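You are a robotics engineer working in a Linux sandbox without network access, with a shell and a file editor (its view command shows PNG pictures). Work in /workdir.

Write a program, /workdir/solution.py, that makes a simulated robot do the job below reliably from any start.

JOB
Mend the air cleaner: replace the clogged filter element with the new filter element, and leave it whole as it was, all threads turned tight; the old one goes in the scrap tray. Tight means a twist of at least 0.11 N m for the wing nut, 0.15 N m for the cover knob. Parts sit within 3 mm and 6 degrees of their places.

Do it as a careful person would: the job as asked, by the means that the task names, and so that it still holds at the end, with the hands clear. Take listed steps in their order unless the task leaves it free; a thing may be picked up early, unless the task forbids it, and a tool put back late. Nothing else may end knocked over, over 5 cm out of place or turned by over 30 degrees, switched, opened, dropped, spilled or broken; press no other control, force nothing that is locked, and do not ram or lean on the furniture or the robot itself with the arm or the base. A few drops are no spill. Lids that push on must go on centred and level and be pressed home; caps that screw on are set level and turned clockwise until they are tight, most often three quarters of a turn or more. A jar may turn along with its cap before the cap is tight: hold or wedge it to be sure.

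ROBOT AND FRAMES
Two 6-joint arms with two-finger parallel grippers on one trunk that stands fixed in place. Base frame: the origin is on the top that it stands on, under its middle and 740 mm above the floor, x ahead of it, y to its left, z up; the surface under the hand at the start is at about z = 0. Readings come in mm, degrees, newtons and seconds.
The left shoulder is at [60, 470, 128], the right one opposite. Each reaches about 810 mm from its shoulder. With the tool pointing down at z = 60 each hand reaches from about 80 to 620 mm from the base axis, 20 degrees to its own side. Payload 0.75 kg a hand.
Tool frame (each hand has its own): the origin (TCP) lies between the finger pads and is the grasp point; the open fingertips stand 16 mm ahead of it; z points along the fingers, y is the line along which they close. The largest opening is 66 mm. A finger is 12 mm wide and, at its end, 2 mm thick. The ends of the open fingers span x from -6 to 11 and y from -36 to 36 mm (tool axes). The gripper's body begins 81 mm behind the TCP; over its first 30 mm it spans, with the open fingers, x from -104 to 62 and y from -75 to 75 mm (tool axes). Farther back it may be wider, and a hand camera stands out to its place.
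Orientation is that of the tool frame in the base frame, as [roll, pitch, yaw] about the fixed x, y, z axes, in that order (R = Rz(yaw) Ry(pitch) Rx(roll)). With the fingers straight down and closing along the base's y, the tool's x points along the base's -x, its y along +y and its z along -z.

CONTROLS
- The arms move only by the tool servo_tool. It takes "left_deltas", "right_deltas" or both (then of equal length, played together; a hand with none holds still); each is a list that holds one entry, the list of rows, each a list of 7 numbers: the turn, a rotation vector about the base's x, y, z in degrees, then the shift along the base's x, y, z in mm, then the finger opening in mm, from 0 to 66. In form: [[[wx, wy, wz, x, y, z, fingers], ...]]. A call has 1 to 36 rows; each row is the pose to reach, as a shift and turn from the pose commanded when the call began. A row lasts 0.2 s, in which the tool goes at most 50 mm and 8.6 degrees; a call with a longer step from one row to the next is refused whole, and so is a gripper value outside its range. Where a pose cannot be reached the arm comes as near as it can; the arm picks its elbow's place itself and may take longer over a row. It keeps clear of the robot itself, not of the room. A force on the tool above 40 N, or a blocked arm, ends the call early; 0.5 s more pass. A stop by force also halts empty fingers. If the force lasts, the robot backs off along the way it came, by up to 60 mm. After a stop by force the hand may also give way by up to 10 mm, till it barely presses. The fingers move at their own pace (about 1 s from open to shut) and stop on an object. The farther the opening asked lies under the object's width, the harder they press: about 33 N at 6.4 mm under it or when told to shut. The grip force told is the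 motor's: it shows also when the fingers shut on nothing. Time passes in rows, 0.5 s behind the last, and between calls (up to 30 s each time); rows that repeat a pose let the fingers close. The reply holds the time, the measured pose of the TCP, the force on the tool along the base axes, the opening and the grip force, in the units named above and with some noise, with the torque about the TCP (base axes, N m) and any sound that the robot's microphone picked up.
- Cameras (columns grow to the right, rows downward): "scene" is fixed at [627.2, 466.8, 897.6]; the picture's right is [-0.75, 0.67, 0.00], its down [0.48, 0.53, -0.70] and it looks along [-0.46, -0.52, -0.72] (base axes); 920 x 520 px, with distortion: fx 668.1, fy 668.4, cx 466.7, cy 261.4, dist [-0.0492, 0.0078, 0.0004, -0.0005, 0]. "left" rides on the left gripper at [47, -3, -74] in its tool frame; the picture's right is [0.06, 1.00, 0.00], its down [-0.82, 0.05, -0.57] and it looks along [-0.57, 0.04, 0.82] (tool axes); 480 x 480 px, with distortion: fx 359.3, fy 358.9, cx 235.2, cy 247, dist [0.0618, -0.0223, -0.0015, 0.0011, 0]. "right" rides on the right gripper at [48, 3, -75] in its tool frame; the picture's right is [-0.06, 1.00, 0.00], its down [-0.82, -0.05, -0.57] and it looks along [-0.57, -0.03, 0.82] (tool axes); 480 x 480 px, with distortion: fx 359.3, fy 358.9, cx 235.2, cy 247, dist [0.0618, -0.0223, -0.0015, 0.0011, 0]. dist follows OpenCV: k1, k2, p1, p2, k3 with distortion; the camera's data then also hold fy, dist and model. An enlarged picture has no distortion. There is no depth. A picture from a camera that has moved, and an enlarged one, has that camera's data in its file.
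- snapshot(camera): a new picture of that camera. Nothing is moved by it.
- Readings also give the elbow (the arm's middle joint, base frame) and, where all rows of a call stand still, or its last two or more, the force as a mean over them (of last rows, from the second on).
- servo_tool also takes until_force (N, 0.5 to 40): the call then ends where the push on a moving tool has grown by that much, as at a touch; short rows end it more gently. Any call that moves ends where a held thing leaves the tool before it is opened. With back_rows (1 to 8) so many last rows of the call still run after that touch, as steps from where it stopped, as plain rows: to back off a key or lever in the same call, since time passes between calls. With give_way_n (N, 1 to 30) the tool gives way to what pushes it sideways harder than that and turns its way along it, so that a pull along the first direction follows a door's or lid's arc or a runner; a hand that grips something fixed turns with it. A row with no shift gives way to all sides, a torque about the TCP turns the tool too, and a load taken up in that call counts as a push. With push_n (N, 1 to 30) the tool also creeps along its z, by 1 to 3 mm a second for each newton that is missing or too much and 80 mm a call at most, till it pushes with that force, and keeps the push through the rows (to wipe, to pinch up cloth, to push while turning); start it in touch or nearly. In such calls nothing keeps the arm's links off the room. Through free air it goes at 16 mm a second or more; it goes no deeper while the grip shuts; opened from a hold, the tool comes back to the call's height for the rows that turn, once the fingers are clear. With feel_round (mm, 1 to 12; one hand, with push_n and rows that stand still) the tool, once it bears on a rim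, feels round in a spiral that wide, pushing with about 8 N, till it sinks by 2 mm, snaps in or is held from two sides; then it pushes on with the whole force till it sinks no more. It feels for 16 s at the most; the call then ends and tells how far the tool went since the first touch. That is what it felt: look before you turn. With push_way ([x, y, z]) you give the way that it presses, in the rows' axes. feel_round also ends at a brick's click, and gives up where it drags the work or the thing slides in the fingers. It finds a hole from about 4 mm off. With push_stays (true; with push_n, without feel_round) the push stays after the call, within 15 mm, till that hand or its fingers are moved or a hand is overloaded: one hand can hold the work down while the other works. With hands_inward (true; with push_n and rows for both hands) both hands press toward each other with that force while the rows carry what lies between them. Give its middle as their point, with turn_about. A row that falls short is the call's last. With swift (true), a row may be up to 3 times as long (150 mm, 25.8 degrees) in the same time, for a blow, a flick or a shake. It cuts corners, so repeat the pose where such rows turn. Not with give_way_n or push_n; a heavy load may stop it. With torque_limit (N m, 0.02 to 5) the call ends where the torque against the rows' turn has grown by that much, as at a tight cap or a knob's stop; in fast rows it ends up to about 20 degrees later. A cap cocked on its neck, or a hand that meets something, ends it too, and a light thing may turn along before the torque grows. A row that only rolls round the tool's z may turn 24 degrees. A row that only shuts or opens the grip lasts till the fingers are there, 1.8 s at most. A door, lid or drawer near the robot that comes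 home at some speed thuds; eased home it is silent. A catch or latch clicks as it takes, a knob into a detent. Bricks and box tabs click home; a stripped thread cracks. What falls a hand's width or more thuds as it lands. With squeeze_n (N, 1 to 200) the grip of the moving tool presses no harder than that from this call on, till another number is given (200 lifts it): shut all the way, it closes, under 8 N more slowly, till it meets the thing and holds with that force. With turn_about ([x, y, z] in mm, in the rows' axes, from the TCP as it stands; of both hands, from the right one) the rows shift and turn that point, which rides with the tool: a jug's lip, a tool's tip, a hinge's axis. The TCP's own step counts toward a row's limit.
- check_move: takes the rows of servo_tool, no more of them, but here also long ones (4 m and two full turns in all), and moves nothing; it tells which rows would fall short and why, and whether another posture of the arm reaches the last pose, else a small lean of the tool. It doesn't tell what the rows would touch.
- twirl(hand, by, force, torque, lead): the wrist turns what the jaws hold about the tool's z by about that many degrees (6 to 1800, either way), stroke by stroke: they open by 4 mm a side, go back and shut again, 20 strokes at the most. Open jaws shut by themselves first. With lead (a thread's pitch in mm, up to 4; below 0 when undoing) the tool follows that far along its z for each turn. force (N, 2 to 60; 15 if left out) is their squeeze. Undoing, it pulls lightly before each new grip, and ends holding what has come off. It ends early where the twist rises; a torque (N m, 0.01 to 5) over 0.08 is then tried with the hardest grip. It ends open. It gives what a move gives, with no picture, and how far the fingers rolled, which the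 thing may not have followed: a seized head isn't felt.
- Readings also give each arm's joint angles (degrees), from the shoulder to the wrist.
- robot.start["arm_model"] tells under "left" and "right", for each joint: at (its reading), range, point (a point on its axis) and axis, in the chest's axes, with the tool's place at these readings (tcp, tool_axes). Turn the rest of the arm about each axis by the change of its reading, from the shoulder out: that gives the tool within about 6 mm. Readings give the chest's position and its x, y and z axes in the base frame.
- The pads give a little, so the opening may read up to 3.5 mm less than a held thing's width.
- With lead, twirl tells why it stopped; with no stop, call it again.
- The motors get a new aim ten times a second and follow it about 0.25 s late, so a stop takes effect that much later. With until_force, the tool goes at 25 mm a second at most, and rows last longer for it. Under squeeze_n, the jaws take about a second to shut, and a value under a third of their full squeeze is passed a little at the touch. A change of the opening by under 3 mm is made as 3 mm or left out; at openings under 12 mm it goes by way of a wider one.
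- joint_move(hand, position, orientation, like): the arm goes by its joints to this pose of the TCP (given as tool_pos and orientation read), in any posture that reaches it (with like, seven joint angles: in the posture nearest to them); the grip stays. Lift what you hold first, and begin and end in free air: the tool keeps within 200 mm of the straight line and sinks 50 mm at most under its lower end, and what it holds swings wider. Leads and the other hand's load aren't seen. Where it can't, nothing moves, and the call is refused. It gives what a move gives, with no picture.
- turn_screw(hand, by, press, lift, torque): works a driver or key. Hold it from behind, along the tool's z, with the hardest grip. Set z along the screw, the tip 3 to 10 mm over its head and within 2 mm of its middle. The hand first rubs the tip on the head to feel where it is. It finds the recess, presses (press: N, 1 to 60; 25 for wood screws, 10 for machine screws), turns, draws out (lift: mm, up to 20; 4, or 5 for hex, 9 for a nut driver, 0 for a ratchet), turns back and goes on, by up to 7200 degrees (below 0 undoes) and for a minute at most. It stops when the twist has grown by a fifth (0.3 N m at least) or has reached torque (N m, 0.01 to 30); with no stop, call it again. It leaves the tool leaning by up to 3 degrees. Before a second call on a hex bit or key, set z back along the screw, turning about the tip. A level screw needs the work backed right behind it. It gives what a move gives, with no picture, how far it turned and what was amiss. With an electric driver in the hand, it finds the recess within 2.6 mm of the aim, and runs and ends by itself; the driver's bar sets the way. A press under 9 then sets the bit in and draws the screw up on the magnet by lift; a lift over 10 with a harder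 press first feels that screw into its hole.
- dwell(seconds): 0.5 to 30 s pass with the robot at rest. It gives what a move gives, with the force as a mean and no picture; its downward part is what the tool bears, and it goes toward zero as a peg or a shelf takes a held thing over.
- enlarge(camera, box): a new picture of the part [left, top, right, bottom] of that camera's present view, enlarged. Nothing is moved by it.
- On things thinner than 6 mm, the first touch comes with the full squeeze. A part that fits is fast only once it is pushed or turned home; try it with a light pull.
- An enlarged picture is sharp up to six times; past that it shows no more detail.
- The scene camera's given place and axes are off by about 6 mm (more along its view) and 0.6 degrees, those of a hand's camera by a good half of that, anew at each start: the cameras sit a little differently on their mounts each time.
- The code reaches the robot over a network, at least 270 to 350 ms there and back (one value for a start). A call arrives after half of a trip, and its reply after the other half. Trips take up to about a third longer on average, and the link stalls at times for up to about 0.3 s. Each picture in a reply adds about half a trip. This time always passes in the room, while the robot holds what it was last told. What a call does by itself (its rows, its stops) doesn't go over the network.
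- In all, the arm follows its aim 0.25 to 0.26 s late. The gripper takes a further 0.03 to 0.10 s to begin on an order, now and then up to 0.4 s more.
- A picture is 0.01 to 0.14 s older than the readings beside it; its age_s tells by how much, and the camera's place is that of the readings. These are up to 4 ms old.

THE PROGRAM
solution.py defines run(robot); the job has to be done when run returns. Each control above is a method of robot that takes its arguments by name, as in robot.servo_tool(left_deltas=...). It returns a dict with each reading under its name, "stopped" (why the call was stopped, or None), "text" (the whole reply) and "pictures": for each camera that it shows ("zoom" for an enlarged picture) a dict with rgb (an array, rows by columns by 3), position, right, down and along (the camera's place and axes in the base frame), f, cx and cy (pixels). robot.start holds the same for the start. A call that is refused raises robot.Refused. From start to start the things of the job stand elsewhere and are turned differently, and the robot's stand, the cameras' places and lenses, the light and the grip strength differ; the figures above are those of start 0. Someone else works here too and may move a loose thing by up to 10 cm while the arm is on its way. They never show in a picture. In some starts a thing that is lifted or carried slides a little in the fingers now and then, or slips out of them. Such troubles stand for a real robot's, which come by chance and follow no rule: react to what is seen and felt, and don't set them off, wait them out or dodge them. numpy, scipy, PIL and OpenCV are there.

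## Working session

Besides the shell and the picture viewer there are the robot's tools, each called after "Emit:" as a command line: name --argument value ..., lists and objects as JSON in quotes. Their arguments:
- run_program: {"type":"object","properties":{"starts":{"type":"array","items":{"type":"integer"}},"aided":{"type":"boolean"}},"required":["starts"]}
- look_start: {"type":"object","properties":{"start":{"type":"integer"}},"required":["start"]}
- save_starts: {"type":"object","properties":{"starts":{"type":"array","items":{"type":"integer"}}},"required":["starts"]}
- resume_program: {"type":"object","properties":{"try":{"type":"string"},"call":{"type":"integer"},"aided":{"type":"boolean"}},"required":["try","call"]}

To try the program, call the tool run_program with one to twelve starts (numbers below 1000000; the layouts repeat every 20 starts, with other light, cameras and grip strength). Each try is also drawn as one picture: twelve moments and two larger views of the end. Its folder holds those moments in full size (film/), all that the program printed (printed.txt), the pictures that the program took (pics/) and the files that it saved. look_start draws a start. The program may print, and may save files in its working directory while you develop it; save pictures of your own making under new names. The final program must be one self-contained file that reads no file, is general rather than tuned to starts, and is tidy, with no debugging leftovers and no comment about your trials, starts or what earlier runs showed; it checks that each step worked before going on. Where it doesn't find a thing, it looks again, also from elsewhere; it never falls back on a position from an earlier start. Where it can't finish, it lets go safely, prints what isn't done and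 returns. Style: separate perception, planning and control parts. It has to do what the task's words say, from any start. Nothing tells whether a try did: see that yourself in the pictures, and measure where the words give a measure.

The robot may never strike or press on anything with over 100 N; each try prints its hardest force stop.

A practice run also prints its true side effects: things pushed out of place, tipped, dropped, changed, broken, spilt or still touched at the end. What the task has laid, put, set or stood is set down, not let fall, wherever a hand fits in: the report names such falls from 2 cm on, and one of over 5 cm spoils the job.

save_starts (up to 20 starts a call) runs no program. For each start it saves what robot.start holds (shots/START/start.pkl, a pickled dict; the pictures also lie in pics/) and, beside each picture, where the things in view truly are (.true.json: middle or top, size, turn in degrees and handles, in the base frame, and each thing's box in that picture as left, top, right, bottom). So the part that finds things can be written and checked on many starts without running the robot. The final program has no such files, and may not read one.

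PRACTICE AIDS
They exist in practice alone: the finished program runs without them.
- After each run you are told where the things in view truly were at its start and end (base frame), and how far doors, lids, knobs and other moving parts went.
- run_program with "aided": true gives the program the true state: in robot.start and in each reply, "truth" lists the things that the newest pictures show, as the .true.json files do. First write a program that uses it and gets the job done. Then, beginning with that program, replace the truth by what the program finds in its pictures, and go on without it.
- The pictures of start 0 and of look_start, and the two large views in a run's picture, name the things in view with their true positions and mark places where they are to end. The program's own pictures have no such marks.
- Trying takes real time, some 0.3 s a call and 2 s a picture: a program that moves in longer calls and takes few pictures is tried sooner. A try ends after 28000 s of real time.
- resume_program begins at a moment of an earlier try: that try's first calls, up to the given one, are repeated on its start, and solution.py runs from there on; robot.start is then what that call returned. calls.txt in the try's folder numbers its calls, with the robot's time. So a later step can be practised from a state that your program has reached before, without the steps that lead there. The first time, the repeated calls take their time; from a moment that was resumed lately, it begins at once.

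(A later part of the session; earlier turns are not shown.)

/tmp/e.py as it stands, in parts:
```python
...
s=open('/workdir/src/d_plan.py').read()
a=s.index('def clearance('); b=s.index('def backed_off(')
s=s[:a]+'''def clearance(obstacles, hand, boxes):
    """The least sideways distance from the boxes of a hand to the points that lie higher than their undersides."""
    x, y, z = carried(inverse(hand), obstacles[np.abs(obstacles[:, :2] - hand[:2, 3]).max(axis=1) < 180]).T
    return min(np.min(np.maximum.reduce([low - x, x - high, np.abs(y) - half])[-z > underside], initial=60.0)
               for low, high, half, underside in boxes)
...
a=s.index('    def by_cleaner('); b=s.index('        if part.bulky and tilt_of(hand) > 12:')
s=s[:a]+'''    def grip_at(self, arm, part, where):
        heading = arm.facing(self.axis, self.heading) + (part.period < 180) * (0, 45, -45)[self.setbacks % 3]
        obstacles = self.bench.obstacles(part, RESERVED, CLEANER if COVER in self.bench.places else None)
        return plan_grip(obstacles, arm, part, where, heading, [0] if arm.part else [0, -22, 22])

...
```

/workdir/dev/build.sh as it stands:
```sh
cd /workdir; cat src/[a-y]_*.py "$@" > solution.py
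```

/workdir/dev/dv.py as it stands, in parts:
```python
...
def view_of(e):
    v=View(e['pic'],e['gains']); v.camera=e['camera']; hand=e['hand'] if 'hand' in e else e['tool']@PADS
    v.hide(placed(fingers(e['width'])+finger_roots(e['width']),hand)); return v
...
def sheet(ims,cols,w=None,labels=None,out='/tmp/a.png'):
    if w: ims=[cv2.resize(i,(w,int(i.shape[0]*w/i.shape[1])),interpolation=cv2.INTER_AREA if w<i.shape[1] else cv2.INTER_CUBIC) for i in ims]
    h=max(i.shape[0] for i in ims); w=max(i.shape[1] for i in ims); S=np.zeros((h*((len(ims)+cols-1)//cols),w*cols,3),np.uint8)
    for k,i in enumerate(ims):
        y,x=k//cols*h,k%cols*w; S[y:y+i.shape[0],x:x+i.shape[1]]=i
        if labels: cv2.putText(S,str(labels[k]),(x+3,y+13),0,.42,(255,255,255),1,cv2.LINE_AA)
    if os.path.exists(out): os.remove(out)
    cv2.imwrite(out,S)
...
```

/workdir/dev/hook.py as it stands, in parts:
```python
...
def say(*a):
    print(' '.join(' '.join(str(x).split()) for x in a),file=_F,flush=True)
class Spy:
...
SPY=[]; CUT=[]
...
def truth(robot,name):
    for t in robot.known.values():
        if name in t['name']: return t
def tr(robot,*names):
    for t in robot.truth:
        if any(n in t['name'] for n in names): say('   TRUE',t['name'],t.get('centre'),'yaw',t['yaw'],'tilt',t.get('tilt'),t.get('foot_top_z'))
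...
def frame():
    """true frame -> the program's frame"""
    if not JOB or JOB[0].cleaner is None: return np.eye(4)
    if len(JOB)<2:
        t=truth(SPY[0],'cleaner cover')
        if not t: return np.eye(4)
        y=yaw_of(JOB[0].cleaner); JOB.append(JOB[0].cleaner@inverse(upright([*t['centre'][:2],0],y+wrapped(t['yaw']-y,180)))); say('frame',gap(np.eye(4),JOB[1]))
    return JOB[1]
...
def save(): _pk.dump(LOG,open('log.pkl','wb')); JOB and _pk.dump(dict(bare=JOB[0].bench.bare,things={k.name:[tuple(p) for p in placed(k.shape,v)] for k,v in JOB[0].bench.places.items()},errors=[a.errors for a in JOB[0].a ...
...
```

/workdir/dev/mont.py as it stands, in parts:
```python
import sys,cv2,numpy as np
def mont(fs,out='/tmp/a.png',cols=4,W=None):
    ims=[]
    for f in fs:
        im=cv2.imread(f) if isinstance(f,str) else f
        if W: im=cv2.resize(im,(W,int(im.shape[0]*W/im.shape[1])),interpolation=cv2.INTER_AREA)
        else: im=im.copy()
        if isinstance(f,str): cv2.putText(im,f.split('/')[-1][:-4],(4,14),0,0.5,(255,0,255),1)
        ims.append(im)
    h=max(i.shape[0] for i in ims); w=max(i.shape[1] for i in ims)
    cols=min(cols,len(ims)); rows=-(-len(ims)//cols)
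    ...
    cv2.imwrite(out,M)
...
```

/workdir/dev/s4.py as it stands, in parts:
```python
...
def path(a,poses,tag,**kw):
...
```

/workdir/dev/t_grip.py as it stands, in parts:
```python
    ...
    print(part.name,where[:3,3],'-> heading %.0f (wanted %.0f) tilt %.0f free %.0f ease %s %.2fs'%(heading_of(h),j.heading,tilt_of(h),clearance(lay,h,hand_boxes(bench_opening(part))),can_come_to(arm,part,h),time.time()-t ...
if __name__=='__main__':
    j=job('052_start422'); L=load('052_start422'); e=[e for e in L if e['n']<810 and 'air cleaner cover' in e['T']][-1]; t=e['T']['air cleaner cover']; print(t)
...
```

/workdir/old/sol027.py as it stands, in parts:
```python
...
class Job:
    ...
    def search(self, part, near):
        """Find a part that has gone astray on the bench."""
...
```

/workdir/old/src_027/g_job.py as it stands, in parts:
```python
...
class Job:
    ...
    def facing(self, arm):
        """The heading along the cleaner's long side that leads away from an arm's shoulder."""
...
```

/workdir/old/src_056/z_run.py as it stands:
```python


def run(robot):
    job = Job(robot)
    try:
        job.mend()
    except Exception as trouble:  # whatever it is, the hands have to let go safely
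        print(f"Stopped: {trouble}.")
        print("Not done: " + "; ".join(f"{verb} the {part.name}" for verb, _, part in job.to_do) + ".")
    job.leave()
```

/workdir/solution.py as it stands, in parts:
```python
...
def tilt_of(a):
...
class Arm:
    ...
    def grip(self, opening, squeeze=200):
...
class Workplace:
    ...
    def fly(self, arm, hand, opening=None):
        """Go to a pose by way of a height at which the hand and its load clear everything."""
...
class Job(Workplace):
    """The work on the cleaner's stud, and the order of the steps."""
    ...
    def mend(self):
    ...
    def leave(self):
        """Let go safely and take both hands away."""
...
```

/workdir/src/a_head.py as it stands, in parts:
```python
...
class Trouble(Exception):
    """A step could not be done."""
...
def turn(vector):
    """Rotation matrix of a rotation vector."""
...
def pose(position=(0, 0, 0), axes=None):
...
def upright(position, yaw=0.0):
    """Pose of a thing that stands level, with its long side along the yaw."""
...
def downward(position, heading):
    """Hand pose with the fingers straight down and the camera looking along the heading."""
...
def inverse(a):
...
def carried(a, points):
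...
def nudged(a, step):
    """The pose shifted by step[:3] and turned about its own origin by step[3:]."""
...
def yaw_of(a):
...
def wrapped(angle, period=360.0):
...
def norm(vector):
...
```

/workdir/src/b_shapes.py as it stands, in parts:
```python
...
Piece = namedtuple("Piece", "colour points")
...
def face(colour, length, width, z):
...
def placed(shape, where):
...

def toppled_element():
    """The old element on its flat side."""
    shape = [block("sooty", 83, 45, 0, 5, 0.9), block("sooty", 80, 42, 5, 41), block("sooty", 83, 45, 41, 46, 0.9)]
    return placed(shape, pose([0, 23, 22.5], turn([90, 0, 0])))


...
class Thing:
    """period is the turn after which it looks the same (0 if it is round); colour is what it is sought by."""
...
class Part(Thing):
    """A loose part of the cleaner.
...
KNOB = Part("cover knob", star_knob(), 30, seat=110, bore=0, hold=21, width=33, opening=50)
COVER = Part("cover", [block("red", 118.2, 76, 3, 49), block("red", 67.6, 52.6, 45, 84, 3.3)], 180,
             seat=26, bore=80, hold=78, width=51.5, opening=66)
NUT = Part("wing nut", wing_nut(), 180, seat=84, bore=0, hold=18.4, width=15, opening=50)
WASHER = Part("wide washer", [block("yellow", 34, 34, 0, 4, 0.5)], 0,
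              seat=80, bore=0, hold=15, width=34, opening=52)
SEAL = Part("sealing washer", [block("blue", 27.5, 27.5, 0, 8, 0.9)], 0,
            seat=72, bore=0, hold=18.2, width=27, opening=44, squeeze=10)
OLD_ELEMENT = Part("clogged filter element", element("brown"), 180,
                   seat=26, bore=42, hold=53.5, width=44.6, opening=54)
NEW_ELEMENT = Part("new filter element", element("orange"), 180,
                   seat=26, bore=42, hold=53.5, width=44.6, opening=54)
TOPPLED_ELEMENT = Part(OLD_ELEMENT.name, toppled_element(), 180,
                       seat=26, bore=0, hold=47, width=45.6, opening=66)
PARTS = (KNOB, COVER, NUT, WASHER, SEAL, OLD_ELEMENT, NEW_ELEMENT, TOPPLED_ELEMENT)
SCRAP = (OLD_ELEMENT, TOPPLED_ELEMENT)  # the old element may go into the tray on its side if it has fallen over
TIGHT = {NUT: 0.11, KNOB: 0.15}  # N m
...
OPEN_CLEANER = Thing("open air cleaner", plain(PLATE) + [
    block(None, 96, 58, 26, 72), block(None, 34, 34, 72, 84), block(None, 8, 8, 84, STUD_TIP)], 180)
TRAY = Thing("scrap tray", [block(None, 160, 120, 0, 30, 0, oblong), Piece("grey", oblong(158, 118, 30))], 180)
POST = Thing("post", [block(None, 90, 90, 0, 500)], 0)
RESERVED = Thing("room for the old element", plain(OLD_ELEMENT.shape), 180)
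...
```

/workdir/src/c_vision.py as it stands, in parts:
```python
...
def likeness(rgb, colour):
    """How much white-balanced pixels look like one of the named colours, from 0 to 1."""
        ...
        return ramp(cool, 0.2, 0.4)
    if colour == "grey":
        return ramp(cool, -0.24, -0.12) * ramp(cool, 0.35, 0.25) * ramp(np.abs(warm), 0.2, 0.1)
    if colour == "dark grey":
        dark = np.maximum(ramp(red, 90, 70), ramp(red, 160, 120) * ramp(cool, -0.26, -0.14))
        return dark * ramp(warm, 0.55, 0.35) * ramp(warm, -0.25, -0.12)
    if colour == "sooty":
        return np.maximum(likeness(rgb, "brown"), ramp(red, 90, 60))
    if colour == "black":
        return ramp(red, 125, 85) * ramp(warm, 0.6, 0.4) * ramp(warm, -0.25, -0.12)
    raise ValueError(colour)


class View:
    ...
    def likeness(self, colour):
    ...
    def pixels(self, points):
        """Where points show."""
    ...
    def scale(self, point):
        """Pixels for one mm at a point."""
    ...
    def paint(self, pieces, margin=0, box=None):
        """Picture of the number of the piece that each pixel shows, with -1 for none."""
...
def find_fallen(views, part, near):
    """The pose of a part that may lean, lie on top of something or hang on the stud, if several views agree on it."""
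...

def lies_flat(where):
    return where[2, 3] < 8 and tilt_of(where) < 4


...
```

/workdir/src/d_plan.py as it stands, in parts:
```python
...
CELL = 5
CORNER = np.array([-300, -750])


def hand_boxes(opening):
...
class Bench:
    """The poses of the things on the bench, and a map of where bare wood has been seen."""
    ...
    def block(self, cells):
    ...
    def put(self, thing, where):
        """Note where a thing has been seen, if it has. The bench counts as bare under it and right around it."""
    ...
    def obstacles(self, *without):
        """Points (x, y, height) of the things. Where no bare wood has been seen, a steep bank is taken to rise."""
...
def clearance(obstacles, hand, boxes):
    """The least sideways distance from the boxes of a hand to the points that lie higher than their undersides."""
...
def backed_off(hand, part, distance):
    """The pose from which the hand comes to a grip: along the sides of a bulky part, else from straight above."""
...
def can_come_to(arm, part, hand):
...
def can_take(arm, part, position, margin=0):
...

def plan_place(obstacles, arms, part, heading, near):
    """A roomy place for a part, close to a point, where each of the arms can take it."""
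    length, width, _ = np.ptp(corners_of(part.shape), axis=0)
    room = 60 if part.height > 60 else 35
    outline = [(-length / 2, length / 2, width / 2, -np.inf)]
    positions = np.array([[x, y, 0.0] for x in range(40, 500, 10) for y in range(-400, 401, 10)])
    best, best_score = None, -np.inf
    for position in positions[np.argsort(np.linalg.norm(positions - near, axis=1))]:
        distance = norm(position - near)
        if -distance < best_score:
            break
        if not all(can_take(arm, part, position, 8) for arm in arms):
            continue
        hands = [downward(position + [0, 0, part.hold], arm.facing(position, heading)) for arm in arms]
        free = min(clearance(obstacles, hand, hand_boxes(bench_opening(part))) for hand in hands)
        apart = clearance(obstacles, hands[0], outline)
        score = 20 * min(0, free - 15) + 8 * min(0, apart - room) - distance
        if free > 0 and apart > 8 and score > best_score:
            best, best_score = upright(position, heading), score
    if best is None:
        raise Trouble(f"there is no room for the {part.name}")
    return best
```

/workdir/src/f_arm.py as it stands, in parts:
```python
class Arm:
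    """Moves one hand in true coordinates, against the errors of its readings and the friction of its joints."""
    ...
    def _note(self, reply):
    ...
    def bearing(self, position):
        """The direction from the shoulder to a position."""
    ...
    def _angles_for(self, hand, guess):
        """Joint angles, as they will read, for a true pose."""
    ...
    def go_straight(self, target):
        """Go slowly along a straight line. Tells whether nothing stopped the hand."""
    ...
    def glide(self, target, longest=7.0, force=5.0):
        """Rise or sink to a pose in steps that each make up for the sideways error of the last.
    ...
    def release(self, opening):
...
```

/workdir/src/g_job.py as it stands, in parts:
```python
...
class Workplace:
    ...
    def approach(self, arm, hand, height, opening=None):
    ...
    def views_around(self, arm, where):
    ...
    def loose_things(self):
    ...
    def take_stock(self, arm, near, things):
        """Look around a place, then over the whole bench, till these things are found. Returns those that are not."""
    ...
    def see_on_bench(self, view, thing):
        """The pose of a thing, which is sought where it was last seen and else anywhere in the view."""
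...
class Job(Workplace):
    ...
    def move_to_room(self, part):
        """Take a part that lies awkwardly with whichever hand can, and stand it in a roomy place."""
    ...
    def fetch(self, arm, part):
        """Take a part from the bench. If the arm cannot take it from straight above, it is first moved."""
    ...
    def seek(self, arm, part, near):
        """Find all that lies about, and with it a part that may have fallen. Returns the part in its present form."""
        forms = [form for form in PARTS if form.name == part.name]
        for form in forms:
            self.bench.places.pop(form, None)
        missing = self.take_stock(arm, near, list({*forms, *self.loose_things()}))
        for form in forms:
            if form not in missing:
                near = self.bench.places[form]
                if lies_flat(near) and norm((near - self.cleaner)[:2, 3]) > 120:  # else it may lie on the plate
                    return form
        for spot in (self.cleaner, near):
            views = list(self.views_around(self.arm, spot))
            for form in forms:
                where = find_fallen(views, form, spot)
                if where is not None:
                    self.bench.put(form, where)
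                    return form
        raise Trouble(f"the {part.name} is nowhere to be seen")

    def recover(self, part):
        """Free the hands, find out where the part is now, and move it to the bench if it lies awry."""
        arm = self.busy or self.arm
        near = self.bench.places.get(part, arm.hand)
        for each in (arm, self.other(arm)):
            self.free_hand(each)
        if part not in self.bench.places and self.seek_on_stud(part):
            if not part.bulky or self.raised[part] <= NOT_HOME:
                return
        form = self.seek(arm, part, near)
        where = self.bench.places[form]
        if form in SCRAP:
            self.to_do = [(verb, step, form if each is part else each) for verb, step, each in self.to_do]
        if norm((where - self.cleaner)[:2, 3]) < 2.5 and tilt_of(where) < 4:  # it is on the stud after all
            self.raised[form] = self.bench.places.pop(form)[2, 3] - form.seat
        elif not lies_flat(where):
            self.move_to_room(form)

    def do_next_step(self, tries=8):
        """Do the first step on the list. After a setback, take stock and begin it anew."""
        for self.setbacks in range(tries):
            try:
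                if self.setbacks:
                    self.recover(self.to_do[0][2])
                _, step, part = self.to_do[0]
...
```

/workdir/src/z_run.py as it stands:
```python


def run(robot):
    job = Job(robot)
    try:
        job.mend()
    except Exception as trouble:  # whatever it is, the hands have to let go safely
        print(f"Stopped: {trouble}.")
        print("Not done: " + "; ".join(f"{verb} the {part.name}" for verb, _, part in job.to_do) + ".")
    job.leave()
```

```bash
cd /workdir; cat > dev/rv.py <<'E'
import sys; sys.path.insert(0,'/workdir/dev')
from dv import *
def load(run):
    rec=pickle.load(open(f'/workdir/runs/{run}/replies.pkl','rb')); L=pickle.load(open(f'/workdir/runs/{run}/log.pkl','rb'))
    for e in L:
        p=dict(rec[e['n']]['pictures'][e['side']])
        if isinstance(p['rgb'],bytes): p['rgb']=cv2.imdecode(np.frombuffer(p['rgb'],np.uint8),1)
        e['pic']=p
    return L
E
python - <<'E'
import sys; sys.path.insert(0,'dev')
from rv import *
ims=[];lab=[]
for run,key,lo,k in (('044_start9','clo',170,4),('042_start4','clo',80,4),('051_start442','new',50,2),('059_start414','new',60,2)):
    got=[]
    for e in load(run):
        for x in e['truth'] or []:
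            if key in x['name'][:3] and (x.get('tilt') or 0)>lo:
                v=view_of(e); c=carried(e['frame'],x['centre']); q=v.pixels(c)[0]; r=int(60*v.scale(c))
                if 40<q[0]<440 and 40<q[1]<440: got.append((r,cv2.resize(cv2.getRectSubPix(e['pic']['rgb'][:,:,::-1].copy(),(2*r,2*r),tuple(q)),(200,200)),f"{run[:3]} {e['n']} t{x['tilt']}"))
    for g in got[:k]: ims.append(g[1]); lab.append(g[2])
sheet(ims,6,200,lab,out='/tmp/a.png')
E
```

```text
(no output)
```

View /tmp/a.png

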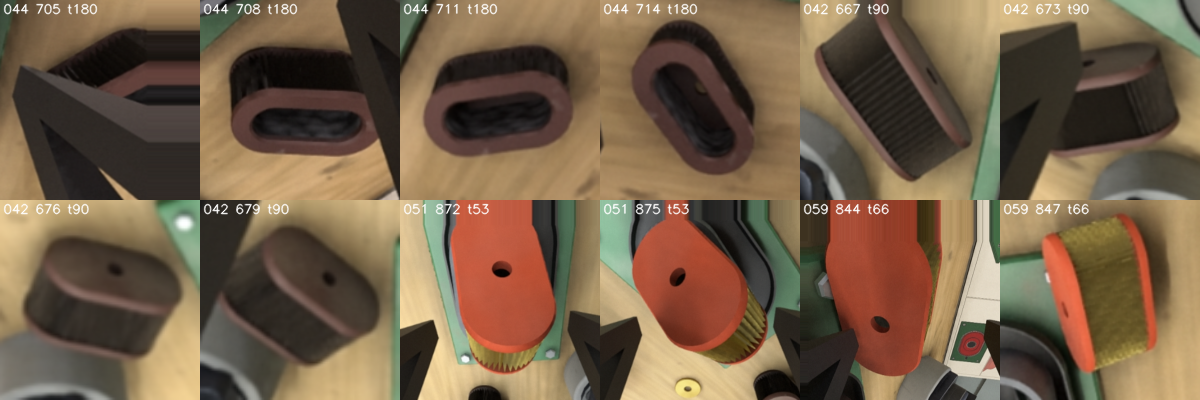

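```bash
cd /workdir; cp -r src old/src_060
python - <<'E'
import re
def sub(f,a,b,n=1):
    t=open(f).read(); assert t.count(a)>=1,(f,a); 
    if n==1: assert t.count(a)==1,(f,a,t.count(a))
    open(f,'w').write(t.replace(a,b))
B,C,D,G='src/b_shapes.py','src/c_vision.py','src/d_plan.py','src/g_job.py'
sub(B,'''def toppled_element():
    """The old element on its flat side."""
    shape = [block("sooty", 83, 45, 0, 5, 0.9), block("sooty", 80, 42, 5, 41), block("sooty", 83, 45, 41, 46, 0.9)]
    return placed(shape, pose([0, 23, 22.5], turn([90, 0, 0])))
''','''ON_ITS_SIDE = pose([0, 23, 22.5], turn([90, 0, 0]))


def toppled_element(colour):
    shape = [block(colour, 83, 45, 0, 5, 0.9), block(colour, 80, 42, 5, 41), block(colour, 83, 45, 41, 46, 0.9)]
    return placed(shape, ON_ITS_SIDE)
''')
sub(B,'''TOPPLED_ELEMENT = Part(OLD_ELEMENT.name, toppled_element(), 180,
                       seat=26, bore=0, hold=47, width=45.6, opening=66)
PARTS = (KNOB, COVER, NUT, WASHER, SEAL, OLD_ELEMENT, NEW_ELEMENT, TOPPLED_ELEMENT)
SCRAP = (OLD_ELEMENT, TOPPLED_ELEMENT) ''','''TOPPLED_OLD = Part(OLD_ELEMENT.name, toppled_element("sooty"), 180,
                   seat=26, bore=0, hold=47, width=45.6, opening=66)
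TOPPLED_NEW = Part(NEW_ELEMENT.name, toppled_element("fresh"), 180,
                   seat=26, bore=0, hold=47, width=45.6, opening=66)
PARTS = (KNOB, COVER, NUT, WASHER, SEAL, OLD_ELEMENT, NEW_ELEMENT, TOPPLED_OLD, TOPPLED_NEW)
SCRAP = (OLD_ELEMENT, TOPPLED_OLD) ''')
sub(C,'''    if colour == "black":''','''    if colour == "fresh":
        return np.maximum(likeness(rgb, "orange"), likeness(rgb, "yellow"))
    if colour == "black":''')
sub(C,'''def lies_flat(where):''','''def shows_closed_end(view, where):
    """Tells whether the new element at that pose has its top up, and not its open end."""
    middle = (view.paint(placed([face("orange", 50, 14, NEW_ELEMENT.height)], where)) >= 0) & ~view.hidden
    return np.sum(view.likeness("orange")[middle] - 0.5) >= 0


def lies_flat(where):''')
sub(D,'''CORNER = np.array([-300, -750])
''','''CORNER = np.array([-300, -750])
SPOTS = np.array([[x, y, 0.0] for x in range(40, 500, 10) for y in range(-400, 401, 10)])
''')
sub(D,'''    positions = np.array([[x, y, 0.0] for x in range(40, 500, 10) for y in range(-400, 401, 10)])
''','')
sub(D,'''    for position in positions[np.argsort(np.linalg.norm(positions - near, axis=1))]:''','''    for position in spots_from(near):''')
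sub(D,'''def plan_place(''','''def spots_from(near):
    return SPOTS[np.argsort(np.linalg.norm(SPOTS - near, axis=1))]


def plan_place(''')
open(D,'a').write('''

def tumbling_hand(arm, part, edge):
    """The pose of a hand that leans an element over an edge, toward its -y and well past the element's balance."""
    spin = arm.facing(edge[:3, 3], yaw_of(edge)) - yaw_of(edge)
    return edge @ pose(axes=turn([58, 0, 0])) @ downward([0, part.width / 2, part.hold], spin)


def plan_tumble(obstacles, arm, part, near):
    """A line on the bench over which an element can be leant, with room for the hand beside it."""
    boxes = [(-140, -30, 60, -np.inf), (-30, 80, 110, -np.inf), (80, 170, 110, 60)]
    for room, position, spin in product((20, 0), spots_from(near), (0, 180)):
        edge = upright(position, arm.bearing(position) + spin)
        if can_take(arm, part, position, 15) and clearance(obstacles, edge @ downward([0, -100, 0], 90), boxes) > room:
            if can_come_to(arm, part, tumbling_hand(arm, part, edge)):
                return edge
    raise Trouble(f"there is no room to turn the {part.name} over")
''')
sub(G,'''        missing = self.take_stock(arm, near, list({*forms, *self.loose_things()}))
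        for form in forms:
            if form not in missing:
                near = self.bench.places[form]
                if lies_flat(near) and norm((near - self.cleaner)[:2, 3]) > 120:  # else it may lie on the plate
                    return form
        for spot in (self.cleaner, near):
            views = list(self.views_around(self.arm, spot))
            for form in forms:
                where = find_fallen(views, form, spot)
                if where is not None:
                    self.bench.put(form, where)
                    return form
        raise Trouble(f"the {part.name} is nowhere to be seen")
''','''        self.take_stock(arm, near, list({*forms, *self.loose_things()}))
        found = [(form, self.bench.places.pop(form)) for form in forms if form in self.bench.places]
        for form, near in found[:1]:
            if lies_flat(near) and norm((near - self.cleaner)[:2, 3]) > 120:  # else it may lie on the plate
                return form, near
        for spot in (self.cleaner, near):
            views = list(self.views_around(self.arm, spot))
            for form in forms:
                where = find_fallen(views, form, spot)
                if where is not None:
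                    return nearest_form(form, where)
        raise Trouble(f"the {part.name} is nowhere to be seen")

    def tumble(self, form, edge):
        """Set the new element down leaning, so that it sinks onto its next face. Returns it in that form."""
        arm, hand = self.arm, tumbling_hand(self.arm, form, edge)
        self.fetch(arm, form)
        self.approach(arm, hand, 12)
        arm.glide(nudged(hand, [0, 0, -5]), longest=3, force=3.5)
        arm.release(58)
        arm.go_straight(backed_off(arm.hand, form, 50))
        form = NEW_ELEMENT if form is TOPPLED_NEW else TOPPLED_NEW
        self.bench.put(form, edge @ pose([0, -form.width / 2, 0]))
        return form

    def stand_up(self, form):
        """Turn the new element over, always the same way, till its top is up."""
        edge = None
        for _ in range(4):
            where = self.bench.places[form]
            view = self.view_of(self.arm, where, wrapped(yaw_of(where) + 90 - self.arm.bearing(where[:3, 3]), 180))
            where = self.see_on_bench(view, form)
            if form is NEW_ELEMENT and shows_closed_end(view, where):
                return
            if edge is None:
                edge = plan_tumble(self.bench.obstacles(form, RESERVED), self.arm, form, where[:3, 3])
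            form = self.tumble(form, edge)
        raise Trouble(f"the {form.name} does not come to stand")
''')
sub(G,'''Returns the part in its present form."""''','''Returns its present form and its pose."""''')
sub(G,'''        form = self.seek(arm, part, near)
        where = self.bench.places[form]
''','''        form, where = self.seek(arm, part, near)
''')
sub(G,'''            self.raised[form] = self.bench.places.pop(form)[2, 3] - form.seat
        elif not lies_flat(where):
            self.move_to_room(form)
''','''            self.raised[form] = where[2, 3] - form.seat
            return
        self.bench.put(form, where)
        if not lies_flat(where):
            self.move_to_room(form)
        if part is NEW_ELEMENT:
            self.stand_up(form)
''')
sub(C,'''def shows_closed_end(''','''def nearest_form(form, where):
    """A new element that has rolled far over counts as lying on its side. Returns the form and its pose."""
    if form is NEW_ELEMENT and abs(where[2, 1]) > 0.6:
        return TOPPLED_NEW, where @ upright([0, 0, 0], 180 * (where[2, 1] < 0)) @ inverse(ON_ITS_SIDE)
    return form, where


def shows_closed_end(''')
E
grep -n TOPPLED_ELEMENT -r src dev/hook.py dev/slip*.py; awk 'length>120{print FILENAME": "FNR}' src/*.py; grep -n "RESUME" dev/*.py | head; grep -n "STEP" runs/059_start414/dev.txt | tail -2; sed -n 640,650p runs/059_start414/calls.txt
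```

```text
dev/hook.py:6:LOG=[]; _F=open('dev.txt','w'); RESUME=None; CUTAT=-1
dev/hook.py:12:        if RESUME:
dev/hook.py:14:            rec=_pk.load(open(glob.glob('/workdir/runs/%s*/replies.pkl'%RESUME[0])[0],'rb')); [p.update(rgb=cv2.imdecode(np.frombuffer(p['rgb'],np.uint8),1)) for r in rec for p in (r.get('pictures') or {}).values() if isinstance(p['rgb'],bytes)]; s.start=rec[0]; s.old=rec[1:RESUME[1]+1]
dev/replay.py:4:    G={}; exec(open(src or d+'/solution.py').read().replace("open('dev.txt','w')","open('/tmp/dev.txt','w')"),G); G['RESUME']=(run,n); G['save']=lambda:None
dev/x6.py:1:RESUME=('017',508)
dev/x7.py:1:RESUME=('018',586); CUTAT=586
531:=== STEP remove clogged filter element call 573 t 822.2
576:=== STEP install new filter element call 622 t 881.1
640 905.1 s servo_tool
641 906.2 s servo_tool
642 907.5 s dwell
643 907.9 s snapshot
644 910.3 s servo_tool
645 912.0 s servo_tool
646 914.5 s servo_tool
647 915.6 s servo_tool
648 916.9 s servo_tool
649 919.0 s servo_tool
650 920.0 s joint_move
```

```bash
cd /workdir; cat > dev/m_new.py <<'E'
def run(robot):
    robot=Spy(robot)
    try:
        j=Job(robot); j.to_do=j.to_do[:7]
        try: j.mend(); say('DONE',robot.t)
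        except (Trouble,robot.Refused) as t: say('FAILED',t)
        j.leave()
    finally: save()
_sce=shows_closed_end
def shows_closed_end(view,where):
    r=_sce(view,where); m=(view.paint(placed([face("orange",50,14,46)],where))>=0)&~view.hidden
    say('### closed end',view.n,r,m.sum(),view.likeness('orange')[m].mean()); tr(SPY[0],'new filter'); return r
_tu=Job.tumble
def tu(s,form,edge):
    say('### tumble',form is NEW_ELEMENT,edge[:3,3],yaw_of(edge),'call',s.robot.n); tr(s.robot,'new filter'); return _tu(s,form,edge)
Job.tumble=tu
_sk=Job.seek
def sk(s,arm,part,near):
    form,where=_sk(s,arm,part,near); say('### seek',part.name,'toppled' if form in (TOPPLED_NEW,TOPPLED_OLD) else 'upright',carried(inverse(frame()),carried(where,[0,0,form.height/2])),'yaw %.0f tilt %.0f'%(yaw_of(where),tilt_of(where)),'call',s.robot.n,'true',{k:truth(s.robot,part.name).get(k) for k in('centre','yaw','tilt')}); return form,where
Job.seek=sk
E
echo "RESUME=('059_start414',646)" > /tmp/r.py; sh dev/build.sh dev/hook.py dev/m_new.py /tmp/r.py; python -c "
import ast;ast.parse(open('solution.py').read())"
```

```text
(no output)
```

Emit:
resume_program --try "059_start414" --call 646 --aided true

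```text
start 414: the program ran to its end; ended at 1715 s after 398 calls; force stops 0; side effects: none; picture: runs/061_start414/film.png
truly, at the start (base frame, mm): new filter element middle [61.0, -198.0, 23.0], turned 92.0 degrees; air cleaner cover middle [170.0, -120.0, 68.0], turned 90.0 degrees; cover knob middle [170.0, -120.0, 121.0], turned 90.0 degrees
truly, at the end (base frame, mm): new filter element middle [44.0, -177.0, 23.0], turned 90.0 degrees; foam sleeve middle [170.0, -120.0, 43.0], turned 90.0 degrees; sealing washer middle [292.0, -35.0, 4.0], turned 90.0 degrees; wide washer middle [289.0, -296.0, 2.0], turned 90.0 degrees; air cleaner cover middle [332.0, -176.0, 42.0], turned 90.0 degrees; wing nut middle [230.0, -285.0, 9.0], turned -111.0 degrees; cover knob middle [170.0, -287.0, 11.0], turned -112.0 degrees; clogged filter element middle [174.0, 56.0, 23.0], turned 90.0 degrees; scrap top [50.0, 150.0, 4.0], turned 90.0 degrees; scrap tray middle [50.0, 150.0, 15.0], turned 90.0 degrees
```

```bash
cd /workdir
grep -n "###\|!!!\|FAILED\|DONE\|TRUE" runs/061_start414/dev.txt | cut -c1-210; cat runs/061_start414/printed.txt | tail
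```

```text
595:!!! TROUBLE play<play<travel<fly the new filter element left the fingers
667:### seek new filter element toppled [ 91.84 -190.43 32.09] yaw 107 tilt 41 call 705 true {'centre': [93.0, -190.0, 32.0], 'yaw': 107.0, 'tilt': 50}
701:!!! TROUBLE plan_tumble<stand_up<recover<do_next_step there is no room to turn the new filter element over
756:### seek new filter element toppled [ 43.42 -178.02 22.78] yaw -90 tilt 0 call 788 true {'centre': [44.0, -177.0, 23.0], 'yaw': 90.0, 'tilt': 90}
760:!!! TROUBLE plan_tumble<stand_up<recover<do_next_step there is no room to turn the new filter element over
814:### seek new filter element toppled [ 43.46 -177.88 22.72] yaw -90 tilt 0 call 838 true {'centre': [44.0, -177.0, 23.0], 'yaw': 90.0, 'tilt': 90}
818:!!! TROUBLE plan_tumble<stand_up<recover<do_next_step there is no room to turn the new filter element over
875:### seek new filter element toppled [ 43.7 -177.89 22.75] yaw -90 tilt 0 call 888 true {'centre': [44.0, -177.0, 23.0], 'yaw': 90.0, 'tilt': 90}
879:!!! TROUBLE plan_tumble<stand_up<recover<do_next_step there is no room to turn the new filter element over
933:### seek new filter element toppled [ 43.5 -177.7 22.8] yaw -90 tilt 0 call 938 true {'centre': [44.0, -177.0, 23.0], 'yaw': 90.0, 'tilt': 90}
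937:!!! TROUBLE plan_tumble<stand_up<recover<do_next_step there is no room to turn the new filter element over
988:### seek new filter element toppled [ 43.31 -177.79 22.84] yaw -90 tilt 0 call 988 true {'centre': [44.0, -177.0, 23.0], 'yaw': 90.0, 'tilt': 90}
992:!!! TROUBLE plan_tumble<stand_up<recover<do_next_step there is no room to turn the new filter element over
1045:### seek new filter element toppled [ 43.75 -178.12 22.85] yaw -90 tilt 0 call 1038 true {'centre': [44.0, -177.0, 23.0], 'yaw': 90.0, 'tilt': 90}
1049:!!! TROUBLE plan_tumble<stand_up<recover<do_next_step there is no room to turn the new filter element over
1050:FAILED there is no room to turn the new filter element over
```

```bash
cd /workdir; cat dev/replay.py; cat > /tmp/t1.py <<'E'
import sys; sys.path.insert(0,'/workdir/dev')
from dv import *
b=pickle.load(open('/workdir/runs/061_start414/bench.pkl','rb')); rec=pickle.load(open('/workdir/runs/061_start414/replies.pkl','rb'))
class R: start=rec[0]
arm=Arm(R,'right'); arm.errors=b['errors'][1]; arm._note(rec[-8] if 'right_orientation' in rec[-8] else rec[0])
B=Bench(); B.bare=b['bare']
for k,v in b['things'].items():
    if k.startswith('room') or k.startswith('new') or k=='air cleaner': continue
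    B.put(Thing(k,[Piece(*p) for p in v],0),np.eye(4))
o=B.obstacles(); H=np.zeros((200,300)); ij=((o[:,:2]-CORNER)/CELL).astype(int); H[ij[:,0],ij[:,1]]=o[:,2]
im=cv2.cvtColor((255-np.clip(H*1.5+40*(H>0),0,255)).astype(np.uint8),cv2.COLOR_GRAY2BGR)
boxes=[(-140,-30,60,-np.inf),(-30,80,110,-np.inf),(80,170,110,60)]
n=[0,0,0]
for p in SPOTS:
    i,j=((p[:2]-CORNER)/CELL).astype(int)
    if can_take(arm,TOPPLED_NEW,p,15):
        n[0]+=1; im[i,j]=(255,0,0)
        for spin in (0,180):
            e=upright(p,arm.bearing(p)+spin)
            if clearance(o,e@downward([0,-100,0],90),boxes)>0:
                n[1]+=1; ok=can_come_to(arm,TOPPLED_NEW,tumbling_hand(arm,TOPPLED_NEW,e)); n[2]+=ok; im[i,j]=(0,200,0) if ok else (0,0,255)
print(n,arm.chain.low,arm.chain.high,arm.chain.hand_length,arm.chain.span,arm.shoulder)
for p in ([250,-350,0],[300,-250,0],[150,-250,0]):
  for spin in (0,180):
    p=np.array(p,float); h=tumbling_hand(arm,TOPPLED_NEW,upright(p,arm.bearing(p)+spin)); print(p,spin,arm._angles_for(h,arm.angles),can_come_to(arm,TOPPLED_NEW,h))
cv2.imwrite('/tmp/a.png',cv2.resize(im[::-1,::-1],None,fx=3,fy=3,interpolation=cv2.INTER_NEAREST))
E
python /tmp/t1.py
```

```text
import re,pickle,glob,numpy as np
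def replay(run,patch=None,src=None):
    d=glob.glob('/workdir/runs/%s*'%run)[0]; n=len(pickle.load(open(d+'/replies.pkl','rb')))-1
    G={}; exec(open(src or d+'/solution.py').read().replace("open('dev.txt','w')","open('/tmp/dev.txt','w')"),G); G['RESUME']=(run,n); G['save']=lambda:None
    if patch: patch(G)
    class R: start={}; Refused=type('Refused',(Exception,),{})
    G['run'](R()); return G
[1487, 0, 0] [-175. -104.    2. -175. -105. -175.] [175.  70. 178. 175. 126. 175.] 199.7342494518411 605.8328326066489 [  65.22 -479.07  120.81]
[ 250. -350.    0.] 0 [ -4.83  14.3  132.51  36.71  82.42 -65.  ] True
[ 250. -350.    0.] 180 [ 76.58  14.07 132.59 -43.68  82.39  63.49] True
[ 300. -250.    0.] 0 [ 14.52  24.79 113.28  43.41  84.42 -54.39] True
[ 300. -250.    0.] 180 [ 75.96  24.61 113.35 -50.36  84.35  52.9 ] True
[ 150. -250.    0.] 0 [ 32.15  16.08 129.33  38.3   82.64 -63.09] True
[ 150. -250.    0.] 180 [109.11  15.86 129.4  -45.26  82.6   61.59] True
```

View /tmp/a.png

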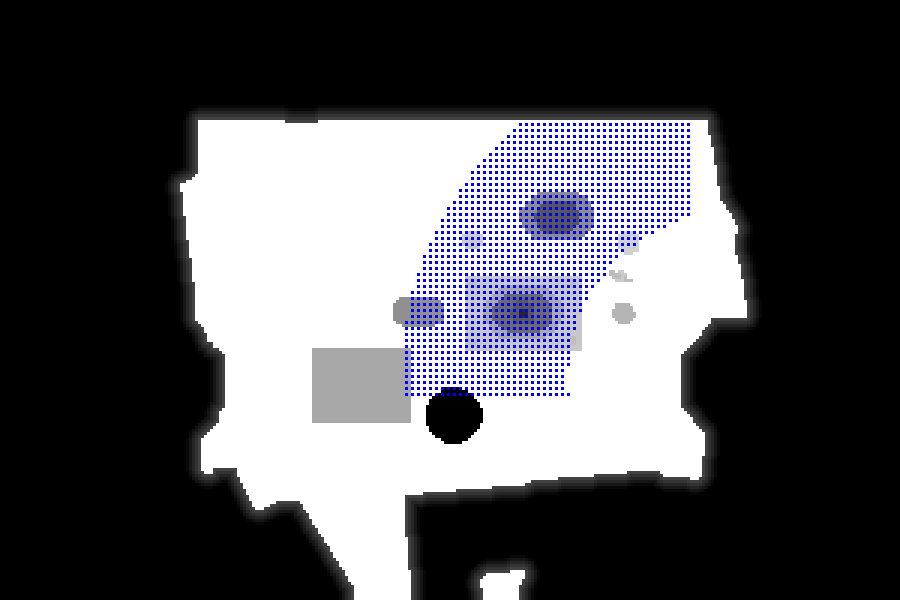

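```bash
cd /workdir; python - <<'E'
t=open('src/d_plan.py').read()
i=t.index('def plan_tumble(')
t=t[:i]+'''def plan_tumble(obstacles, arm, part, near):
    """A line on the bench over which an element can be leant, with room for the hand beside it."""
    boxes = [(-130, -35, 50, -np.inf), (-35, 10, 30, 6), (-15, 85, 105, 19), (85, 160, 70, 70)]
    for room, position in product((15, 3), spots_from(near)):
        for spin in (0, 180, 30, 150, -30, -150) if can_take(arm, part, position, 8) else ():
            edge = upright(position, arm.bearing(position) + spin)
            if clearance(obstacles, edge @ downward([0, -100, 0], 90), boxes) > room:
                if can_come_to(arm, part, tumbling_hand(arm, part, edge)):
                    return edge
    raise Trouble(f"there is no room to turn the {part.name} over")
'''
open('src/d_plan.py','w').write(t)
E
cat > dev/t_tumble.py <<'E'
import sys,time,re; sys.path.insert(0,'/workdir/dev')
from dv import *
from multiprocessing import Pool
def one(d):
    try:
        b=pickle.load(open(d+'/bench.pkl','rb')); rec=pickle.load(open(d+'/replies.pkl','rb')); L=pickle.load(open(d+'/log.pkl','rb'))
        n=int(re.search(r'STEP install new filter element call (\d+)',open(d+'/dev.txt').read())[1])
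    except Exception as e: return None
    class R: start=rec[0]
    side=[e for e in L if e['n']<=n][-1]['side']; arm=Arm(R,side); arm.errors=b['errors'][side=='right']; arm._note(rec[n])
    B=Bench(); B.bare=b['bare']; K={}
    for e in L:
        if e['n']<=n+3:
            for t in e['truth'] or []: K[t['name']]=(t,e['frame'])
    F=L[-1]['frame']
    for p in (KNOB,COVER,NUT,WASHER,SEAL,OLD_ELEMENT,TRAY,NEW_ELEMENT):
        t=next((v[0] for k,v in K.items() if k==p.name or (p is COVER and 'cleaner cover' in k)),None)
        if t: B.put(p,F@upright([*t['centre'][:2],0],t['yaw']))
    B.put(OPEN_CLEANER,b['cleaner']); B.places[POST]=pose(arm.errors[6:9])
    o=B.obstacles(NEW_ELEMENT); t0=time.time()
    try:
        e=plan_tumble(o,arm,TOPPLED_NEW,B.places[NEW_ELEMENT][:3,3]); h=tumbling_hand(arm,TOPPLED_NEW,e)
        r='%s yaw %.0f angles %s'%(e[:2,3],yaw_of(e),np.round(arm._angles_for(h,arm.angles)))
    except Trouble: r='NO ROOM'
    return int(d.split('start')[1])%20,d[14:],side[0],r,'%.0fs'%(time.time()-t0)
if __name__=='__main__':
    ds={}
    for d in sorted(glob.glob('/workdir/runs/05[2-9]_*')):
        if os.path.exists(d+'/bench.pkl'): ds[int(d.split('start')[1])%20]=d
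    with Pool(4) as P:
        for r in sorted(x for x in P.map(one,list(ds.values())) if x): print(*r)
E
timeout 500 python dev/t_tumble.py
```

```text
multiprocessing.pool.RemoteTraceback: 
"""
Traceback (most recent call last):
  File "/workdir/dev/t_tumble.py", line 10, in one
    side=[e for e in L if e['n']<=n][-1]['side']; arm=Arm(R,side); arm.errors=b['errors'][side=='right']; arm._note(rec[n])
                                                                                                          ~~~~~~~~~^^^^^^^^
  File "/workdir/src/f_arm.py", line 24, in _note
    axes = Rotation.from_euler("xyz", reading("orientation"), degrees=True).as_matrix()
                                      ~~~~~~~^^^^^^^^^^^^^^^
  File "/workdir/src/f_arm.py", line 22, in reading
    return np.array(reply[f"{self.side}_{name}"], float)
                    ~~~~~^^^^^^^^^^^^^^^^^^^^^^^
KeyError: 'left_orientation'
"""

The above exception was the direct cause of the following exception:

Traceback (most recent call last):
  File "/workdir/dev/t_tumble.py", line 31, in <module>
    for r in sorted(x for x in P.map(one,list(ds.values())) if x): print(*r)
                               ~~~~~^^^^^^^^^^^^^^^^^^^^^^^
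KeyError: 'left_orientation'
```

```bash
cd /workdir; sed -i 's/arm._note(rec\[n\])/arm._note(rec[n-1])/' dev/t_tumble.py; timeout 550 python dev/t_tumble.py 2>&1 | tail -24
```

```text
0 055_start600 r [ 170. -260.] yaw -116 angles [104.  14. 133. -36.  82.  64.] 36s
1 059_start701 r NO ROOM 43s
2 056_start622 r [380. -80.] yaw -129 angles [ 73.  47.  69. -52.  90.  35.] 29s
3 059_start703 l [310. 290.] yaw -66 angles [ 77.  11. 140. -60.  66.  59.] 6s
4 059_start1104 l [150. 260.] yaw -68 angles [109.  15. 131. -43.  81.  63.] 1s
5 058_start1105 r [ 360. -260.] yaw -179 angles [ 52.  42.  80. -34. 105.  57.] 19s
6 058_start1106 l [360. 360.] yaw 161 angles [-11.  26. 112.  42.  86. -53.] 47s
7 058_start1107 l [370. 270.] yaw 2 angles [ 47.  44.  75. -31. 109.  55.] 6s
8 059_start708 l [320. 360.] yaw 8 angles [ 45.  31. 101. -28.  98.  68.] 7s
9 059_start709 l [320. 350.] yaw 5 angles [ 49.  31. 103. -31. 100.  64.] 0s
10 059_start710 l [460. 290.] yaw -53 angles [ 50.  23. 117. -66.  65.  48.] 6s
11 056_start631 r [  40. -240.] yaw 100 angles [ 59.  15. 133.  36.  82. -66.] 18s
12 059_start712 l [160. 250.] yaw 118 angles [ 25.  18. 127.  42.  83. -62.] 2s
13 059_start713 l [270. 390.] yaw 8 angles [ 49.  24. 115. -28.  94.  66.] 7s
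14 059_start414 r [ 420. -100.] yaw -133 angles [ 69.  53.  58. -56.  95.  27.] 62s
15 059_start715 l [410. 350.] yaw -51 angles [ 55.  18. 127. -72.  68.  51.] 50s
16 059_start716 r [ 300. -170.] yaw 21 angles [ 18.  18. 126.  71.  65. -48.] 0s
17 055_start617 l [320. 260.] yaw -7 angles [ 58.  35.  94. -32. 100.  60.] 1s
18 058_start1118 l [350. 200.] yaw -12 angles [ 61.  47.  71. -39. 109.  51.] 36s
19 059_start719 l [400. 350.] yaw -48 angles [ 49.  19. 125. -67.  65.  53.] 22s
```

```bash
cd /workdir; echo "RESUME=('059_start414',646)" > /tmp/r.py; sh dev/build.sh dev/hook.py dev/m_new.py /tmp/r.py
```

```text
(no output)
```

Emit:
resume_program --try "059_start414" --call 646 --aided true

```text
start 414: the program ran to its end; ended at 1254 s after 186 calls; force stops 0; side effects: none; picture: runs/062_start414/film.png
truly, at the start (base frame, mm): new filter element middle [61.0, -198.0, 23.0], turned 92.0 degrees; air cleaner cover middle [170.0, -120.0, 68.0], turned 90.0 degrees; cover knob middle [170.0, -120.0, 121.0], turned 90.0 degrees
truly, at the end (base frame, mm): new filter element middle [170.0, -120.0, 49.0], turned 90.0 degrees; foam sleeve middle [170.0, -120.0, 43.0], turned 90.0 degrees; sealing washer middle [292.0, -35.0, 4.0], turned 90.0 degrees; wide washer middle [289.0, -296.0, 2.0], turned 90.0 degrees; air cleaner cover middle [332.0, -176.0, 42.0], turned 90.0 degrees; wing nut middle [230.0, -285.0, 9.0], turned -111.0 degrees; cover knob middle [170.0, -287.0, 11.0], turned -112.0 degrees; clogged filter element middle [174.0, 56.0, 23.0], turned 90.0 degrees; scrap top [50.0, 150.0, 4.0], turned 90.0 degrees; scrap tray middle [50.0, 150.0, 15.0], turned 90.0 degrees
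```

```bash
cd /workdir; d=$(ls -d runs/*_start414 | tail -1); echo $d; grep "###\|!!!\|FAILED\|DONE\|TRUE\|^END" $d/dev.txt | cut -c1-190; grep "<tumble\|tumble<" $d/dev.txt | grep -v "pick\|fetch" | cut -c1-150 | head -16
```

```text
runs/062_start414
!!! TROUBLE play<play<travel<fly the new filter element left the fingers
### seek new filter element toppled [ 92.22 -190.53 31.58] yaw 107 tilt 41 call 705 true {'centre': [93.0, -190.0, 32.0], 'yaw': 107.0, 'tilt': 50}
### tumble False [400. -60. 0.] -128.61995750202806 call 738
TRUE new filter element [43.0, -178.0, 23.0] yaw 90.0 tilt 90 [0.0, 45.0]
### closed end 773 True 1150 0.9260445
TRUE new filter element [372.0, -33.0, 23.0] yaw 51.0 tilt 0 [0.0, 46.0]
!!! SURPRISE checked<fetch<install<do_next_step view 779 cells 10 at [495. -42.5] near [377.59 -40.99 0.69]
!!! SURPRISE checked<fetch<install<do_next_step view 779 cells 10 at [495. -42.5] near [377.59 -40.99 0.69]
END new filter element [ 0. 0. 49.] yaw 90.0 tilt 0
END foam sleeve [ 0. 0. 43.] yaw 90.0 tilt 0
DONE 1248.6
760 t1160 r hover<approach<tumble [378.5 -43.9 67.6] h51 tl57.9 lag [-0.3 -0.4 -0. ] F [0 1 2] Tz -0.21 w 45.2  
761 t1162 r hover<approach<tumble [377.5 -42.8 61.4] h51 tl57.4 lag [-0.4 -0.8 0.1] F [ -4 -16 1] Tz 0.16 w 45.2  
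762 t1163 r hover<approach<tumble [377.9 -42.8 53.3] h51 tl57.4 lag [-0.4 -0.5 0.2] F [0 3 1] Tz -0.2 w 45.2  
763 t1164 r glide<tumble<tu [378.2 -42.6 48.9] h52 tl57.4 lag [-0.4 -0.2 0. ] F [0 1 2] Tz -0.18 w 45.2  
764 t1165 r glide<tumble<tu [378.1 -43.2 44.2] h51 tl57.6 lag [-0.6 -0. -0.3] F [-3 -9 2] Tz -0.17 w 45.2  
765 t1166 r glide<tumble<tu [378.4 -42.8 41.9] h51 tl57.7 lag [-0.7 0.4 -0.6] F [ -6 -15 6] Tz 0.08 w 45.2  
766 t1167 r glide<tumble<tu [378.4 -42.5 41.7] h51 tl57.8 lag [-0.3 0.4 -0.7] F [-2 -5 7] Tz -0.13 w 45.2  
767 t1168 r glide<tumble<tu [378.5 -42.3 41.5] h51 tl57.9 lag [-0.4 0.6 -0.8] F [-4 -9 8] Tz -0.1 w 45.2  
768 t1169 r relax<release<tumble [378.6 -41.3 42. ] h51 tl57.5 lag [-1.3 -0.1 -0. ] F [-1 -4 -1] Tz -0.04 w 45.2  
769 t1171 r grip<release<tumble [378.7 -41.2 41.8] h51 tl57.5 lag [-1.3 -0.1 0.1] F [ 3 10 0] Tz -0.17 w 58.1  
770 t1172 r go_straight<tumble<tu [344.9 -13.4 66.4] h51 tl57.2 lag [-1. 0.2 -0.1] F [ -4 -19 1] Tz 0.2 w 58.1  
```

```bash
cd /workdir
cat > dev/m_tumble.py <<'E'
def seed(robot): return int(abs(sum(robot.start['right_tool_pos'])+robot.start['pictures']['scene']['position'][0]*7)*10)
def mishap(j,kind,rng):
    state=[]
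    def upset(part):
        arm=j.arm
        if state:
            t=truth(j.robot,'new filter'); say('### RESULT',kind,'setbacks',j.setbacks,t['centre'],'tilt',t.get('tilt')); return
        state.append(1); say('### UPSET',kind,'call',j.robot.n)
        if kind in('side','over'):
            edge=plan_tumble(j.bench.obstacles(part,RESERVED),arm,part,j.bench.places[part][:3,3]); form=j.tumble(part,edge)
            if kind=='over': form=j.tumble(form,edge)
            j.bench.places.pop(form)
        else:
            j.fetch(arm,part); side=rng.choice([-1,1])
            local=[rng.uniform(-70,70),side*rng.uniform(66,88),0]
            p=carried(j.cleaner,local); lean=rng.uniform(25,50)*rng.choice([-1,1])*(kind=='tipped')
            hand=downward(p+[0,0,150 if lean else 190],j.heading+rng.uniform(-25,25))@pose([0,0,30])@pose(axes=turn([lean,0,0]))@pose([0,0,-30])
            j.fly(arm,hand); arm.part=None; arm.grip(66); j.robot.dwell(seconds=2)
        raise Trouble('injected')
    return upset
def run(robot):
    robot=Spy(robot); rng=np.random.default_rng(seed(robot))
    try:
        j=Job(robot)
        j.to_do[6:6]=[('test',mishap(j,k,rng),NEW_ELEMENT) for k in (('side','over')[seed(robot)%2],'tipped','level')]
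        j.to_do=j.to_do[:10]
        try: j.mend(); say('DONE',robot.t)
        except (Trouble,robot.Refused) as t: say('FAILED',t)
        j.leave()
    finally: save()
E
sh dev/build.sh dev/hook.py dev/m_new.py dev/m_tumble.py; python -c "import ast;ast.parse(open('solution.py').read())"
```

```text
(no output)
```

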